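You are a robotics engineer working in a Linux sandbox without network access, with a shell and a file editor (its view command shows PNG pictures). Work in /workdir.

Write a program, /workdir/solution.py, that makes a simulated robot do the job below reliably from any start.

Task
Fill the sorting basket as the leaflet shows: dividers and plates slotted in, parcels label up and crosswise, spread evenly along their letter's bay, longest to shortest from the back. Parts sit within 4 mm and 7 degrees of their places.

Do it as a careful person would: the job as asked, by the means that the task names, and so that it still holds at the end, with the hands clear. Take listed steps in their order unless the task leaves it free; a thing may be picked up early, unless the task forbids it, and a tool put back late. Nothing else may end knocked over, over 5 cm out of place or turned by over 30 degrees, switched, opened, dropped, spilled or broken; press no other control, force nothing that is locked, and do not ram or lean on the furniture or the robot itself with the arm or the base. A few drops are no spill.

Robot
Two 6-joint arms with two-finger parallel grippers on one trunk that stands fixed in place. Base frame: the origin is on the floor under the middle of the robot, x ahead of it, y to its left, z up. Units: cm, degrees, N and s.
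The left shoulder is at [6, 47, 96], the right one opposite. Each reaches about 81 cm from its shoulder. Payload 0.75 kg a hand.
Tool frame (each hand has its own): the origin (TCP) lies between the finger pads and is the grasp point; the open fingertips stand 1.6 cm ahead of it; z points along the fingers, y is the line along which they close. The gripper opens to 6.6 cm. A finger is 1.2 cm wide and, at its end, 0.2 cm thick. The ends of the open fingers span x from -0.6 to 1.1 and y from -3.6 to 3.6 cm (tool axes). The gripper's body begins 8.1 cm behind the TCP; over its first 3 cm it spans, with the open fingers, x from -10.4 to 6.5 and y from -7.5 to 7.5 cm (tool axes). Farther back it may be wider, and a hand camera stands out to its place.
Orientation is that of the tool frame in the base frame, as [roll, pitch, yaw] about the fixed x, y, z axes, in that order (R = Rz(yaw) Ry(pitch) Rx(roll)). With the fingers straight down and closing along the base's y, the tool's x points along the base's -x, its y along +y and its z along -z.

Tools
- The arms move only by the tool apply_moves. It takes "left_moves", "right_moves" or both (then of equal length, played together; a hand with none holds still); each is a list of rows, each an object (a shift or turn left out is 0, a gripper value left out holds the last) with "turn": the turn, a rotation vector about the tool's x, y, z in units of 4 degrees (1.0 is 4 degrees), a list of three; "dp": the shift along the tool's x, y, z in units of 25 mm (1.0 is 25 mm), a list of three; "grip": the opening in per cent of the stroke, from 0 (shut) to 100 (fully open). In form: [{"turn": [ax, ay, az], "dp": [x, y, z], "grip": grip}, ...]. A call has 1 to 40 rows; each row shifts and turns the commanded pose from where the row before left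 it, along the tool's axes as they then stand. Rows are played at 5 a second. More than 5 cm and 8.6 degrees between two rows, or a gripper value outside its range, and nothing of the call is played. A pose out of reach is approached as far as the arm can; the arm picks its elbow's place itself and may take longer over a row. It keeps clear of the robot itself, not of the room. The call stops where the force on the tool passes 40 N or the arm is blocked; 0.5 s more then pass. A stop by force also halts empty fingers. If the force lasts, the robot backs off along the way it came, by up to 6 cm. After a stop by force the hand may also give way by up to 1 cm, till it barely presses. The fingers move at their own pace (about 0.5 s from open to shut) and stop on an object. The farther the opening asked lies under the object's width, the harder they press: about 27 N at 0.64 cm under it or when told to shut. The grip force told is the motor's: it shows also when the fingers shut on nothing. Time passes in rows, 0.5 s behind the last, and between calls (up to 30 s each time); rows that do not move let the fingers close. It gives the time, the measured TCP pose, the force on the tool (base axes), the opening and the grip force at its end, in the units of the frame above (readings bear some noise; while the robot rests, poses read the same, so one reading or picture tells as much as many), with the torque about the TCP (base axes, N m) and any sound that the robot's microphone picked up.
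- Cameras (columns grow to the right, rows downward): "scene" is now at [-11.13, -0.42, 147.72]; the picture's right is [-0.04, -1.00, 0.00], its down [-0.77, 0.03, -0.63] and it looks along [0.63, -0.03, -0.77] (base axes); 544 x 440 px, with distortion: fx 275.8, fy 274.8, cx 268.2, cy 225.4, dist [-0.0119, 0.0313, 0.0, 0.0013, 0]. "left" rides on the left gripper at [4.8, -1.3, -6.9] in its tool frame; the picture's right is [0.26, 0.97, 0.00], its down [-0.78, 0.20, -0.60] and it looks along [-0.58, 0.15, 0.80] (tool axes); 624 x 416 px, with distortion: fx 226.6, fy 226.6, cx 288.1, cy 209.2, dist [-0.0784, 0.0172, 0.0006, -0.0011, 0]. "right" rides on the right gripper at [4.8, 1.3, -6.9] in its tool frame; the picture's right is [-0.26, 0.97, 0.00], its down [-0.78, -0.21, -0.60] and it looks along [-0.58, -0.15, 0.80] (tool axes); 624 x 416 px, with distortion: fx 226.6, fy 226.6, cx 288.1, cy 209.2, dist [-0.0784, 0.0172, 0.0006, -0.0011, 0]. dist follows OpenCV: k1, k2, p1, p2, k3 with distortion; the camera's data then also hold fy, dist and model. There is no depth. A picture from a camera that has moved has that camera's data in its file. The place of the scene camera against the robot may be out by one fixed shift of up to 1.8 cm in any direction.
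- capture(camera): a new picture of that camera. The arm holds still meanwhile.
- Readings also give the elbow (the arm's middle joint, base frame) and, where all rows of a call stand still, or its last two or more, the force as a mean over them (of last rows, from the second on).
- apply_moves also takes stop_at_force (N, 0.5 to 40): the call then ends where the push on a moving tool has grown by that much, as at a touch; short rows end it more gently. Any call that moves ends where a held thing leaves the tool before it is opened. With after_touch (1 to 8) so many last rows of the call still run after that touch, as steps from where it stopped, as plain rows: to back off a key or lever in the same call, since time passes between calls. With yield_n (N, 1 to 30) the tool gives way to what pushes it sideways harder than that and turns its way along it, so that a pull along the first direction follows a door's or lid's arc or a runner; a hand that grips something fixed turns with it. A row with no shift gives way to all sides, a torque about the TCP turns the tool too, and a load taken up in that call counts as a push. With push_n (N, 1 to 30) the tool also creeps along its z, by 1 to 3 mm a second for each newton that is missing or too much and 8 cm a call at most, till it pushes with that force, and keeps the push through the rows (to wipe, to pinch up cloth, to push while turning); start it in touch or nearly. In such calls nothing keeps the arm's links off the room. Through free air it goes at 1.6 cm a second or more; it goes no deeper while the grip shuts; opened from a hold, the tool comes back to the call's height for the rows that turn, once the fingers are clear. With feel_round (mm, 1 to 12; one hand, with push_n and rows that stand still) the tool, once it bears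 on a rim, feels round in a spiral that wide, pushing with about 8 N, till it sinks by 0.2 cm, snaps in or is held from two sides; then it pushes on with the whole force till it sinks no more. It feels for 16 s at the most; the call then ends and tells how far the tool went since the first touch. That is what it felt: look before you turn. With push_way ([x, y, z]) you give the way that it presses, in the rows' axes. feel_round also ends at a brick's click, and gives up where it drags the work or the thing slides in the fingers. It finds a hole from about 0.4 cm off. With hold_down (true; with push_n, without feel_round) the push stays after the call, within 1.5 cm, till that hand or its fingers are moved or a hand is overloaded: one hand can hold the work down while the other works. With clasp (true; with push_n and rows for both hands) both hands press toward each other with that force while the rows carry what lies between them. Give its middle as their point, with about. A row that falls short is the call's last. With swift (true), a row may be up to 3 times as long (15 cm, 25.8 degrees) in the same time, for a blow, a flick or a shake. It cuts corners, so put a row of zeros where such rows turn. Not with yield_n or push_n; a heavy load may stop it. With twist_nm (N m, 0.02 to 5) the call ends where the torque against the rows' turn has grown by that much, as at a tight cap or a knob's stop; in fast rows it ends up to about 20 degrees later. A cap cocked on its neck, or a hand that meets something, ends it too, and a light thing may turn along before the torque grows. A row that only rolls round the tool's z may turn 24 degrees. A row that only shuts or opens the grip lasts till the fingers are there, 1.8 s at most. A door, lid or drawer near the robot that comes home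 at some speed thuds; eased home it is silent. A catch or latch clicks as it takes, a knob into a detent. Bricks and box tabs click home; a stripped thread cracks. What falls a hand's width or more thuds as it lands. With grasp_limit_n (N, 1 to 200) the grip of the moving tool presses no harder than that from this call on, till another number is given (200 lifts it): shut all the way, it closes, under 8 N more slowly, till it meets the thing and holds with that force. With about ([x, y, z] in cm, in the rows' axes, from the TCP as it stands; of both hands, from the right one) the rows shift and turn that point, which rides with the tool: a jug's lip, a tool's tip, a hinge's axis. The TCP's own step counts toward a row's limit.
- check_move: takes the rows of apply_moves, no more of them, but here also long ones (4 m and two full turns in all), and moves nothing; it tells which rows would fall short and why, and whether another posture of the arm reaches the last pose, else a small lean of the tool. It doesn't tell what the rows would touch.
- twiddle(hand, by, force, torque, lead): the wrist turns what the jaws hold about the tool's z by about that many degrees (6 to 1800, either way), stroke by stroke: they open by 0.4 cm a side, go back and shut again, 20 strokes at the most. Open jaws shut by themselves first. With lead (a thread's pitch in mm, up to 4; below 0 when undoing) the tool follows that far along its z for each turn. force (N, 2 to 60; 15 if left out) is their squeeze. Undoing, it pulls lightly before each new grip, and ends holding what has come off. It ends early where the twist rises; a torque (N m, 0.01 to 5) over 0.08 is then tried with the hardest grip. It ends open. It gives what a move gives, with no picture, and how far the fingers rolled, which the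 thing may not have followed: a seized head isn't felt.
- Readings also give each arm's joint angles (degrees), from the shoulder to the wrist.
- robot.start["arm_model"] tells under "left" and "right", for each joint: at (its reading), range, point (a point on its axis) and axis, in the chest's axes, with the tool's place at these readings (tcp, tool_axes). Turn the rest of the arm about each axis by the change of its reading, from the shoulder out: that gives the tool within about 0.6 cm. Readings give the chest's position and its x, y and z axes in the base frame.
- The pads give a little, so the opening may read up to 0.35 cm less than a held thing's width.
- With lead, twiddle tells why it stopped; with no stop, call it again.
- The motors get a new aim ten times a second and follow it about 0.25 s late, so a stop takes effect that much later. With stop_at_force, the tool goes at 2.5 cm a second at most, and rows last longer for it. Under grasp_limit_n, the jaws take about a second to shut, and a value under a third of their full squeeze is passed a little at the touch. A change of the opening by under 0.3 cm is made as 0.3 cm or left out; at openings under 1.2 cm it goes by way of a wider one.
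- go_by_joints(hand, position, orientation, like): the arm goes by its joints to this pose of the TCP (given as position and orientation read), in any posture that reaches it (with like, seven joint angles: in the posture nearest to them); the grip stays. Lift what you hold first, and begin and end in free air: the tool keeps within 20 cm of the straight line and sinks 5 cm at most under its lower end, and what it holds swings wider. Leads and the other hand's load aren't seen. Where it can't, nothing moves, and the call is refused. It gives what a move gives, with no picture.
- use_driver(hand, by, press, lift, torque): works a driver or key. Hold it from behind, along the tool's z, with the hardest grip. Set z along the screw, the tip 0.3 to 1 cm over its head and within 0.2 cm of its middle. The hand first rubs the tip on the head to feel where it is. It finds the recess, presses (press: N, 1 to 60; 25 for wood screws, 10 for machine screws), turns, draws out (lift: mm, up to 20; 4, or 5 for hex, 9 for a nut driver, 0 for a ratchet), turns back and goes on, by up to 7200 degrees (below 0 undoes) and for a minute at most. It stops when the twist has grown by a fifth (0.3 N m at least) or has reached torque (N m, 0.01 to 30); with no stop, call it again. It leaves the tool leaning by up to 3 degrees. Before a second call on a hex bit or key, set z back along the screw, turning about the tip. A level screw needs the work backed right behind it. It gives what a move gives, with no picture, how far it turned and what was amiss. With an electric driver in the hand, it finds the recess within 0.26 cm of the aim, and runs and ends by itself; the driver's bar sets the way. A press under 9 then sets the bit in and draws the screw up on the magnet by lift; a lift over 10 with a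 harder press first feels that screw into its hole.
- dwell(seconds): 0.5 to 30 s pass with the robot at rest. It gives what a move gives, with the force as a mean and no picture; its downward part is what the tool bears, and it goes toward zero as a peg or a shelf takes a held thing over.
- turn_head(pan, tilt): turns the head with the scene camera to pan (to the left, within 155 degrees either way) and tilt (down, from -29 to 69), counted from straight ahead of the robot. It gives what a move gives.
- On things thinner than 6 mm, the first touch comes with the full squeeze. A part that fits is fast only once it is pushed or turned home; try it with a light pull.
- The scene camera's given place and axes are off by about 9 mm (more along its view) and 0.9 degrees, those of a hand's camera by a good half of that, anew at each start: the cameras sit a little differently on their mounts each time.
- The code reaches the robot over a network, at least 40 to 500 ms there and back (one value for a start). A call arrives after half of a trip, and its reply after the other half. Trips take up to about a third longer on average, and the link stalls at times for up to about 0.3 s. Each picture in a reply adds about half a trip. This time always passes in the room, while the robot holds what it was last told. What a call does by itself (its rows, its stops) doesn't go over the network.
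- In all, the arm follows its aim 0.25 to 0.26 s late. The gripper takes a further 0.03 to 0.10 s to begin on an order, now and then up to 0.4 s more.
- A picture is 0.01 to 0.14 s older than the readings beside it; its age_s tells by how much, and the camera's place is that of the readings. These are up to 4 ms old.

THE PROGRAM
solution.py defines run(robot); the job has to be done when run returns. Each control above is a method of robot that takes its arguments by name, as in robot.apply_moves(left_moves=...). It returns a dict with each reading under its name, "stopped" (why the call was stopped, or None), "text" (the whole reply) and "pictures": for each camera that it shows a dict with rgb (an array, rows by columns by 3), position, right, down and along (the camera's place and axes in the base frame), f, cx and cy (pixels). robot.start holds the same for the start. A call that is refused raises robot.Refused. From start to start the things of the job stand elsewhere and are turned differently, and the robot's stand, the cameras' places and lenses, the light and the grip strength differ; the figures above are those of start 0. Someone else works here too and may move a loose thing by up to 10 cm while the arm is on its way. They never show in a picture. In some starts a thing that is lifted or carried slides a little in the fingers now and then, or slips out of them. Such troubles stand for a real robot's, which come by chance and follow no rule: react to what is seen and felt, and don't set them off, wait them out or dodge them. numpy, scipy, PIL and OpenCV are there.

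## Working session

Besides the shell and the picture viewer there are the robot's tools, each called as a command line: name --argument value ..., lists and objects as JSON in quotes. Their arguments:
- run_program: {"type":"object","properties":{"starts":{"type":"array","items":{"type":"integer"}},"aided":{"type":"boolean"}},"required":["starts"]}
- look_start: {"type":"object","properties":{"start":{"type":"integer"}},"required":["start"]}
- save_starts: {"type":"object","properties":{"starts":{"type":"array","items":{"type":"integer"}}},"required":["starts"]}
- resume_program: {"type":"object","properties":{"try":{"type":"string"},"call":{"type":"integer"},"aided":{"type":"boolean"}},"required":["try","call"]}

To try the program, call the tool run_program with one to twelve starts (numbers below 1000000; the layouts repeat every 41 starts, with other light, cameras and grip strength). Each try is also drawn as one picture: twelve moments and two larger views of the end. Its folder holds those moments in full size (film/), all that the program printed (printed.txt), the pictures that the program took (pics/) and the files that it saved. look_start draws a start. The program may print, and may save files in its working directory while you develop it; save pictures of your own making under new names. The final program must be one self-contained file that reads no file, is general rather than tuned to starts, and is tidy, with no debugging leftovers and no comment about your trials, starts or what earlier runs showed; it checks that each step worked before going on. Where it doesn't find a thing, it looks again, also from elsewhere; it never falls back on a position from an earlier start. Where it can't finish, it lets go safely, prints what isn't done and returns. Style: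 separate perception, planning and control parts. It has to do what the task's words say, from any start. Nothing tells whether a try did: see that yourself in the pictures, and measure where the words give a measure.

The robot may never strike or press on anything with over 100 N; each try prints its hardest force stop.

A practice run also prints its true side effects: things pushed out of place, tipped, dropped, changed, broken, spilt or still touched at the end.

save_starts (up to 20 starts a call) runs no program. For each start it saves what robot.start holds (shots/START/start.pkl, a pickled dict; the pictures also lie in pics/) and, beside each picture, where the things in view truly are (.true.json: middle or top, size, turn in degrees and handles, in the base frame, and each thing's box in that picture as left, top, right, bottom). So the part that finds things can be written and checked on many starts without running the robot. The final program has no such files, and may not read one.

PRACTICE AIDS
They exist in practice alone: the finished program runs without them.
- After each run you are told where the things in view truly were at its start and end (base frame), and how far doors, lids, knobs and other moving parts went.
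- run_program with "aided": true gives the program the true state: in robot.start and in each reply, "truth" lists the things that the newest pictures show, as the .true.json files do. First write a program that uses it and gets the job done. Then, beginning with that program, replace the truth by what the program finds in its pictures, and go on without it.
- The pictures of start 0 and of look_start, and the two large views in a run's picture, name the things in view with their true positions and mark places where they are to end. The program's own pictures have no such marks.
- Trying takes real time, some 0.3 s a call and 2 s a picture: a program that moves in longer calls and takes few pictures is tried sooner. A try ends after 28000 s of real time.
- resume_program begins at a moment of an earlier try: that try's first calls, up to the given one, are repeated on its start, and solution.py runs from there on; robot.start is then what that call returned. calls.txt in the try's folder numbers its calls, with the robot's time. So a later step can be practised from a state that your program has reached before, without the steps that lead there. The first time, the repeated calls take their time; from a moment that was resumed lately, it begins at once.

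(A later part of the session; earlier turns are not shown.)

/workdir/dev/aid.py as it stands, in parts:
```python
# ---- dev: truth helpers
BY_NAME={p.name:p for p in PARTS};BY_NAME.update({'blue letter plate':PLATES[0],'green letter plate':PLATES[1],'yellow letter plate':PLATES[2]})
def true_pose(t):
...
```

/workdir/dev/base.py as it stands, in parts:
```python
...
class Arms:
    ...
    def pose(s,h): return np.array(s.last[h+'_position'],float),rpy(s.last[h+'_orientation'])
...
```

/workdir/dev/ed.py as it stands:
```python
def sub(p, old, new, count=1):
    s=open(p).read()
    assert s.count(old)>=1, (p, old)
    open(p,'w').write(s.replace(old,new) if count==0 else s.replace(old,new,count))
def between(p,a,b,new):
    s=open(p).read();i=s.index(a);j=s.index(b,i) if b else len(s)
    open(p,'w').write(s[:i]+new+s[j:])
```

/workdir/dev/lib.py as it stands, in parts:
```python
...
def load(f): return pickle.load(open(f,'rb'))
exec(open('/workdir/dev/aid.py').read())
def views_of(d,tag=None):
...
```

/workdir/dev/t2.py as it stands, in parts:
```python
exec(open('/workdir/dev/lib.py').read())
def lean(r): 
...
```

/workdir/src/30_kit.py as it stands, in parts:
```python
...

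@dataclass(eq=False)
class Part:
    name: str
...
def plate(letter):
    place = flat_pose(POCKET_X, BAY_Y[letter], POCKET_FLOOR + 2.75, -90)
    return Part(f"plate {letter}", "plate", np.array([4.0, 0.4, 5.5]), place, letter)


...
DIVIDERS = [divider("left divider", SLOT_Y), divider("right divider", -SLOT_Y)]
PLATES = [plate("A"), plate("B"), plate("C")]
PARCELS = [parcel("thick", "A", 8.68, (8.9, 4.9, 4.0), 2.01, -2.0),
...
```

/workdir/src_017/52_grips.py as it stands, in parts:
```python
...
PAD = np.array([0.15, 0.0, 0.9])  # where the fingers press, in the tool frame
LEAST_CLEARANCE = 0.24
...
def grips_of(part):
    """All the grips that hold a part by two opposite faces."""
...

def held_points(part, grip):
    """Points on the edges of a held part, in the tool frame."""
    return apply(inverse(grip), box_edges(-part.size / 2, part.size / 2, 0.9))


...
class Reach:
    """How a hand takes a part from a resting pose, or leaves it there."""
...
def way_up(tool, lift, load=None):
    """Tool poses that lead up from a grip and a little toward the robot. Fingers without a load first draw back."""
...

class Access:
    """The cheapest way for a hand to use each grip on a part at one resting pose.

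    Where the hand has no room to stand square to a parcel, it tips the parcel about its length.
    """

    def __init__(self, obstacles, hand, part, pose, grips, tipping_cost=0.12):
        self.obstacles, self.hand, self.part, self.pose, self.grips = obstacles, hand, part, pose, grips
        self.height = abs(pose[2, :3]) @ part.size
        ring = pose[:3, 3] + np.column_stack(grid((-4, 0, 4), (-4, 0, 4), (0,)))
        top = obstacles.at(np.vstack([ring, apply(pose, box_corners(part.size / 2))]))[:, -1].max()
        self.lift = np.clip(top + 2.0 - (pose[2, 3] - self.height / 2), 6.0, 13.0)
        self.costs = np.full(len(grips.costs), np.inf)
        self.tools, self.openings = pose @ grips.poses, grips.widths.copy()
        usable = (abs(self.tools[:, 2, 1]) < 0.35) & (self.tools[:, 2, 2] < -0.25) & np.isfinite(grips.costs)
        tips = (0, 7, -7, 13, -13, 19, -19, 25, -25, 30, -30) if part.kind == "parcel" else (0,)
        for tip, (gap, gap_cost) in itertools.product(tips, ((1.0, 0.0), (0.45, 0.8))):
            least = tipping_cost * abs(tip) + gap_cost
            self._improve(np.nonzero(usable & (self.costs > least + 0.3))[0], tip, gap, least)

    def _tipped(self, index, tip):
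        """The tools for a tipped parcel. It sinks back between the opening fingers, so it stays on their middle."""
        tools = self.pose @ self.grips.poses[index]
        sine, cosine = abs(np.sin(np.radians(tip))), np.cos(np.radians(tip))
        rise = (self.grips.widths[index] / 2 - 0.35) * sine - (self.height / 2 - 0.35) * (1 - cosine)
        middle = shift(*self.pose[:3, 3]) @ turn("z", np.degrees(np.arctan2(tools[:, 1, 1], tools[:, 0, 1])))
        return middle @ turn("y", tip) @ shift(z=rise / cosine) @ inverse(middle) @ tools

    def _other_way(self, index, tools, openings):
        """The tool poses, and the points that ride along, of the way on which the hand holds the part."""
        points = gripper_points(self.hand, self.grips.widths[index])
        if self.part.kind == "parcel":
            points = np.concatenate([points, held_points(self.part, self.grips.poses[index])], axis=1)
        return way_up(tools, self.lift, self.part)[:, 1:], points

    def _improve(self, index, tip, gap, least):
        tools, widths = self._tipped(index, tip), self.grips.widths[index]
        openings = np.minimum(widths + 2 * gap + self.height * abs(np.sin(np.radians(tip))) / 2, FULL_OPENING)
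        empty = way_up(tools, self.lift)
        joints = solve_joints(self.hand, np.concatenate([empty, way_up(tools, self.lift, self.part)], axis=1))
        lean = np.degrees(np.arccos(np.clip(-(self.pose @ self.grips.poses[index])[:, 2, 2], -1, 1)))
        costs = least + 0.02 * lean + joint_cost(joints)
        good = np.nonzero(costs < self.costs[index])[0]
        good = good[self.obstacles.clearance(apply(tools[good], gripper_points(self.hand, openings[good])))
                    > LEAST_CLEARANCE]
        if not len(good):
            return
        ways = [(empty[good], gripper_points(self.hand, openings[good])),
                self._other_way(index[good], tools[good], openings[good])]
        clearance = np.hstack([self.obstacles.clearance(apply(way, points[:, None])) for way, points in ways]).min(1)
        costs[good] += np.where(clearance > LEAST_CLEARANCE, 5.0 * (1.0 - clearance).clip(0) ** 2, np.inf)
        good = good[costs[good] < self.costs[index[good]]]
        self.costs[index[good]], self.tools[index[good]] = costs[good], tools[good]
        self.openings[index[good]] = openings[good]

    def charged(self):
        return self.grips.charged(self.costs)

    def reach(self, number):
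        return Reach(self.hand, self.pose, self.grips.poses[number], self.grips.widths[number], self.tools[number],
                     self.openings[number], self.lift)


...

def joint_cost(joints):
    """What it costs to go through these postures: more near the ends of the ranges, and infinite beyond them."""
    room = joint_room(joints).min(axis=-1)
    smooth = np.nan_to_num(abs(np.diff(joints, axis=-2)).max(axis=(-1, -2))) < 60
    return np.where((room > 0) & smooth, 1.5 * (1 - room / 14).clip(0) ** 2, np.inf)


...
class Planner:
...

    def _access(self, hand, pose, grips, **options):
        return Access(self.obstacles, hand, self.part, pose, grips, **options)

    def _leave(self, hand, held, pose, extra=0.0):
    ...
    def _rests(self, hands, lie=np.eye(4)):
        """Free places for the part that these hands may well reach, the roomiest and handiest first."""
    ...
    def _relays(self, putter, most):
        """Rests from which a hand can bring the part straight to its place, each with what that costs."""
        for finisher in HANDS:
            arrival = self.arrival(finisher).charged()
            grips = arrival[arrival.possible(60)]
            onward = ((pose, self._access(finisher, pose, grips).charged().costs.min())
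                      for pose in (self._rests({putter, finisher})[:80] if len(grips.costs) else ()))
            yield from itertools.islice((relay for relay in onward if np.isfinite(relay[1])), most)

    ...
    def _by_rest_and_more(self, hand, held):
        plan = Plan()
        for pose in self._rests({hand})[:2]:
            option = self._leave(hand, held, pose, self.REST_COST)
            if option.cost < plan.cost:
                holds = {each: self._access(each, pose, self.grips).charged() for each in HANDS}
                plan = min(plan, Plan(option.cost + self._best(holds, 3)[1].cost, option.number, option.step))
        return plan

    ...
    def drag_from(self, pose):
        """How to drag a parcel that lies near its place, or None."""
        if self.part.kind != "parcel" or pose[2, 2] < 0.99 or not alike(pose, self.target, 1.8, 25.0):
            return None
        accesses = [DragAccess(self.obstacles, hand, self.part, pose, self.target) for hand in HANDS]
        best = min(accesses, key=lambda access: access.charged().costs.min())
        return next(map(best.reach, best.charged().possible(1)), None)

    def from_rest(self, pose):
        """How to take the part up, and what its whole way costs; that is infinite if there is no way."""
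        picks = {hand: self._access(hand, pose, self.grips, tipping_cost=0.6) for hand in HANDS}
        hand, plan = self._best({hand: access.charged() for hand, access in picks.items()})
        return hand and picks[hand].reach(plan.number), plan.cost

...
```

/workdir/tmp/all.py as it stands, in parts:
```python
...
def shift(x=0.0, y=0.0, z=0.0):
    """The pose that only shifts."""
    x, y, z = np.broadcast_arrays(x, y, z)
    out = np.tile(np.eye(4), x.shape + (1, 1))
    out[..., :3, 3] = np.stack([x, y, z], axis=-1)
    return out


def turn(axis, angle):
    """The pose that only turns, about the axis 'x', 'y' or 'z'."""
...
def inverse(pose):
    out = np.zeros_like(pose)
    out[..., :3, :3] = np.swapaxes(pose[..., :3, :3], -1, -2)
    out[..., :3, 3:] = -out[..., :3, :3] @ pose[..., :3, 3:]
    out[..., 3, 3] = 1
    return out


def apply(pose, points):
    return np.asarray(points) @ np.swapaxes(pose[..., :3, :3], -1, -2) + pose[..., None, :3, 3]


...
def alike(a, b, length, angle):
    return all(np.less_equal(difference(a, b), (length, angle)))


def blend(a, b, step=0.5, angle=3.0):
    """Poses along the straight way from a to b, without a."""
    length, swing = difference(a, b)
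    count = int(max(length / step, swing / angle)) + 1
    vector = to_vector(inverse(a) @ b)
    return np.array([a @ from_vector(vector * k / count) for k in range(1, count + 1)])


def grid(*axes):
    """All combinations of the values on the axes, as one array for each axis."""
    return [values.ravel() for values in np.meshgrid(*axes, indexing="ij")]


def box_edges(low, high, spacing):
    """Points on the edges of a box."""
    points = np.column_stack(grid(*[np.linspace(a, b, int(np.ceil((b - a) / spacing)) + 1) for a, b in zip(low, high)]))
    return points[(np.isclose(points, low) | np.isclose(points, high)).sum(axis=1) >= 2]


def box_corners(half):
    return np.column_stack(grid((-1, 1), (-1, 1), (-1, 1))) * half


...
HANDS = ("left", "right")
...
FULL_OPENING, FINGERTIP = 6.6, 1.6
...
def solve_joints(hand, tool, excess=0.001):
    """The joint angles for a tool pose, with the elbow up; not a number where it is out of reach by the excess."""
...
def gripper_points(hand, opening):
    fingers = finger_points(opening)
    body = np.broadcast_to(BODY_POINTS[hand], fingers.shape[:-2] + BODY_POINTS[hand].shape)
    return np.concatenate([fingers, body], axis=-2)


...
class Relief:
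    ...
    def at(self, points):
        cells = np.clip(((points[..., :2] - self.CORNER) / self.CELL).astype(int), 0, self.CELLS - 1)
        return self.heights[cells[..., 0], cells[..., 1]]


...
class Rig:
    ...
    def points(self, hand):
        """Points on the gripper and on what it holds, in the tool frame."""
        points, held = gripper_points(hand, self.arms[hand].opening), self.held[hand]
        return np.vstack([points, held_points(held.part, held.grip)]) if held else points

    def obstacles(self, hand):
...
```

```bash
cd /workdir && python3 - <<'E'
import sys;sys.path.insert(0,'/workdir/dev')
from ed import *
p='src/52_grips.py'
between(p,'def held_points','@dataclass\nclass Reach','''def held_points(part, grip, inset=0.0):
    """Points on the edges of a held part, in the tool frame."""
    return apply(inverse(grip), box_edges(inset - part.size / 2, part.size / 2 - inset, 0.9))


''')
between(p,'class Access:','def joint_cost','''class Access:
    """The cheapest way for a hand to use each grip for leaving a part at one resting pose.

    Where the hand has no room to stand square to a parcel, it tips about the parcel's length.
    """

    TIPS, TIP_COST = (0, 7, -7, 13, -13, 19, -19, 25, -25, 30, -30), 0.12
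    LEEWAY = 0.0  # how near the parcel itself may come to other things beyond the usual

    def __init__(self, obstacles, hand, part, pose, grips):
        self.obstacles, self.hand, self.part, self.pose, self.grips = obstacles, hand, part, pose, grips
        self.height = abs(pose[2, :3]) @ part.size
        ring = pose[:3, 3] + np.column_stack(grid((-4, 0, 4), (-4, 0, 4), (0,)))
        top = obstacles.at(np.vstack([ring, apply(pose, box_corners(part.size / 2))]))[:, -1].max()
        self.lift = np.clip(top + 2.0 - (pose[2, 3] - self.height / 2), 6.0, 13.0)
        self.costs = np.full(len(grips.costs), np.inf)
        self.tools, self.openings = pose @ grips.poses, grips.widths.copy()
        usable = (abs(self.tools[:, 2, 1]) < 0.35) & (self.tools[:, 2, 2] < -0.25) & np.isfinite(grips.costs)
        tips = self.TIPS if part.kind == "parcel" else (0,)
        for tip, (gap, gap_cost) in itertools.product(tips, ((1.0, 0.0), (0.45, 0.8))):
            least = self.TIP_COST * abs(tip) + gap_cost
            self._improve(np.nonzero(usable & (self.costs > least + 0.3))[0], tip, gap, least)

    def _tipped(self, index, tip, rise):
        """The tools, raised and then tipped about the part's middle."""
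        tools = self.pose @ self.grips.poses[index]
        middle = shift(*self.pose[:3, 3]) @ turn("z", np.degrees(np.arctan2(tools[:, 1, 1], tools[:, 0, 1])))
        return middle @ turn("y", tip) @ shift(z=rise) @ inverse(middle) @ tools

    def _tools(self, index, tip):
        """A tipped parcel is set on its edge. It sinks back between the opening fingers, and so stays in the middle."""
        sine, cosine = abs(np.sin(np.radians(tip))), np.cos(np.radians(tip))
        rise = (self.grips.widths[index] / 2 - 0.35) * sine - (self.height / 2 - 0.35) * (1 - cosine)
        return self._tipped(index, tip, rise / cosine)

    def _other_ways(self, index, tools, openings):
        """The tool poses, and the points that ride along, of the ways on which the hand holds the part."""
        way = way_up(tools, self.lift, self.part)
        ways = [(way, gripper_points(self.hand, self.grips.widths[index]))]
        if self.part.kind == "parcel":
            ways.append((way[:, 1:], held_points(self.part, self.grips.poses[index], self.LEEWAY)))
        return ways

    def _improve(self, index, tip, gap, least):
        tools, widths = self._tools(index, tip), self.grips.widths[index]
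        openings = np.minimum(widths + 2 * gap + self.height * abs(np.sin(np.radians(tip))) / 2, FULL_OPENING)
        empty = way_up(tools, self.lift)
        joints = solve_joints(self.hand, np.concatenate([empty, way_up(tools, self.lift, self.part)], axis=1))
        lean = np.degrees(np.arccos(np.clip(-(self.pose @ self.grips.poses[index])[:, 2, 2], -1, 1)))
        costs = least + 0.02 * lean + joint_cost(joints)
        good = np.nonzero(costs < self.costs[index])[0]
        good = good[self.obstacles.clearance(apply(tools[good], gripper_points(self.hand, openings[good])))
                    > LEAST_CLEARANCE]
        if not len(good):
            return
        ways = [(empty[good], gripper_points(self.hand, openings[good])),
                *self._other_ways(index[good], tools[good], openings[good])]
        clearance = np.hstack([self.obstacles.clearance(apply(way, points[:, None])) for way, points in ways]).min(1)
        costs[good] += np.where(clearance > LEAST_CLEARANCE, 5.0 * (1.0 - clearance).clip(0) ** 2, np.inf)
        good = good[costs[good] < self.costs[index[good]]]
        self.costs[index[good]], self.tools[index[good]] = costs[good], tools[good]
        self.openings[index[good]] = openings[good]

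    def charged(self):
        return self.grips.charged(self.costs)

    def reach(self, number):
        return Reach(self.hand, self.pose, self.grips.poses[number], self.grips.widths[number], self.tools[number],
                     self.openings[number], self.lift)


class PickAccess(Access):
    """The ways for a hand to take a part up. A parcel may lie against other things."""

    TIPS, TIP_COST, LEEWAY = (0, 7, -7), 0.6, 0.6

    def _tools(self, index, tip):
        """A parcel stays level between tipped fingers, so both must reach its sides. Else there is no tool pose."""
        tools, widths = self._tipped(index, tip, 0.0), self.grips.widths[index]
        if not tip:
            return tools
        ends = np.array([(0.25, side * widths / 2, FINGERTIP) for side in (1, -1)], object)
        heights = np.array([(tools @ shift(*end))[:, 2, 3] for end in ends]) - self.pose[2, 3] + self.height / 2
        sink = (heights.max(axis=0) - (self.height - 0.75)).clip(0)
        sink[heights.min(axis=0) - sink < 0.3] = np.nan
        return self._tipped(index, tip, -sink / np.cos(np.radians(tip)))


class DragAccess(PickAccess):
    """The ways for a hand to take hold of a parcel, drag it to a target near by, and leave it there."""

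    TIPS, TIP_COST = Access.TIPS, 0.2

    def __init__(self, obstacles, hand, part, pose, target):
        self.drag = blend(pose, target, 1.0, 12.0) @ inverse(pose)
        grips = grips_of(part)
        super().__init__(obstacles, hand, part, pose, grips[abs(grips.poses[:, 2, 1]) < 0.5])

    def _other_ways(self, index, tools, openings):
        way, widths = self.drag @ tools[:, None], self.grips.widths[index]
        load = held_points(self.part, inverse(self.pose) @ tools, self.LEEWAY)
        return [(way, np.concatenate([gripper_points(self.hand, widths), load], axis=1)),
                (way_up(way[:, -1], self.lift), gripper_points(self.hand, openings))]


''')
sub(p,'''        ends = np.array([(0.25, side * widths / 2, FINGERTIP) for side in (1, -1)], object)
        heights = np.array([(tools @ shift(*end))[:, 2, 3] for end in ends]) - self.pose[2, 3] + self.height / 2
''','''        ends = tools @ shift(PAD[0], np.outer((1, -1), widths / 2), FINGERTIP)
        heights = ends[..., 2, 3] - (self.pose[2, 3] - self.height / 2)
''')
sub(p,'''    def _access(self, hand, pose, grips, **options):
        return Access(self.obstacles, hand, self.part, pose, grips, **options)
''','''    def _access(self, hand, pose, grips):
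        return Access(self.obstacles, hand, self.part, pose, grips)

    def _picks(self, hand, pose, grips):
        return PickAccess(self.obstacles, hand, self.part, pose, grips)
''')
sub(p,"onward = ((pose, self._access(finisher, pose, grips).charged().costs.min())","onward = ((pose, self._picks(finisher, pose, grips).charged().costs.min())")
sub(p,"holds = {each: self._access(each, pose, self.grips).charged() for each in HANDS}","holds = {each: self._picks(each, pose, self.grips).charged() for each in HANDS}")
sub(p,"for pose in self._rests({hand})[:2]:","for pose in self._rests({hand})[:4]:")
sub(p,"picks = {hand: self._access(hand, pose, self.grips, tipping_cost=0.6) for hand in HANDS}","picks = {hand: self._picks(hand, pose, self.grips) for hand in HANDS}")
sub(p,"not alike(pose, self.target, 1.8, 25.0)","not alike(pose, self.target, 3.5, 40.0)")
sub('src/30_kit.py','PLATES = [plate("A"), plate("B"), plate("C")]','PLATES = [plate("A"), plate("C"), plate("B")]')
sub('dev/aid.py',"'green letter plate':PLATES[1],'yellow letter plate':PLATES[2]","'green letter plate':PLATES[2],'yellow letter plate':PLATES[1]")
E
grep -n "PLATES\[" src/*.py dev/*.py | head; 
(python3 dev/t2.py pl 14 20 12 21 31 1 11 8 2 15 35 > tmp/o1.txt 2>&1 & python3 dev/t2.py pl 14 5 14 9 7 22 0 10 4 > tmp/o2.txt 2>&1; wait); cat tmp/o1.txt tmp/o2.txt | cut -c1-330
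```

```text
dev/aid.py:3:BY_NAME={p.name:p for p in PARTS};BY_NAME.update({'blue letter plate':PLATES[0],'green letter plate':PLATES[2],'yellow letter plate':PLATES[1]})
20 [ 41.2 -14. ] 1s 
12 [41.2 -9. ] 1s 
21 [41.2 -4. ] 1s 
31 [41.2  1. ] 1s 
1 [46.2 -9. ] 1s 
11 [46.2 -4. ] 1s 
8 [46.2  1. ] 1s 
2 [46.2  6. ] 1s 
15 [ 51.2 -14. ] 1s 
35 [51.2 -9. ] 1s 
5 [51.2 -4. ] 1s 
14 [51.2  1. ] 1s 
9 [51.2  6. ] 1s 
7 [56.2 -9. ] 1s 
22 [56.2 -4. ] 1s 
0 [56.2  1. ] 2s B: SLIDE[-15.  -2.] 4 rx(l50/t0)->T(l50/t0)
10 [56.2  6. ] 4s C: SLIDE[-15.  -2.] 3 rx(l30/t0)->T(l30/t0) | B: FAIL
4 [61.2  1. ] 6s A: SLIDE[-15.   2.] 22 rx(l40/t0)->R61,-8(l40/t0) 13 ry(l60/t0)>>ly->T(l50/t0) | B: FAIL
```

```bash
cd /workdir && ls && wc -l src/*.py
```

```text
__pycache__
dev
mont.py
pics
runs
shots
show_all.py
show_truth.py
solution.py
src
src_016
src_017
start0
tmp
   134 src/10_geometry.py
   147 src/20_robot.py
   130 src/30_kit.py
   108 src/35_world.py
   179 src/40_views.py
   247 src/42_basket.py
   293 src/44_parts.py
    75 src/50_routes.py
   388 src/52_grips.py
    84 src/54_basket_plans.py
   164 src/60_arm.py
    84 src/62_rig.py
   199 src/63_eyes.py
   238 src/64_handling.py
   160 src/70_job.py
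  2630 total
```

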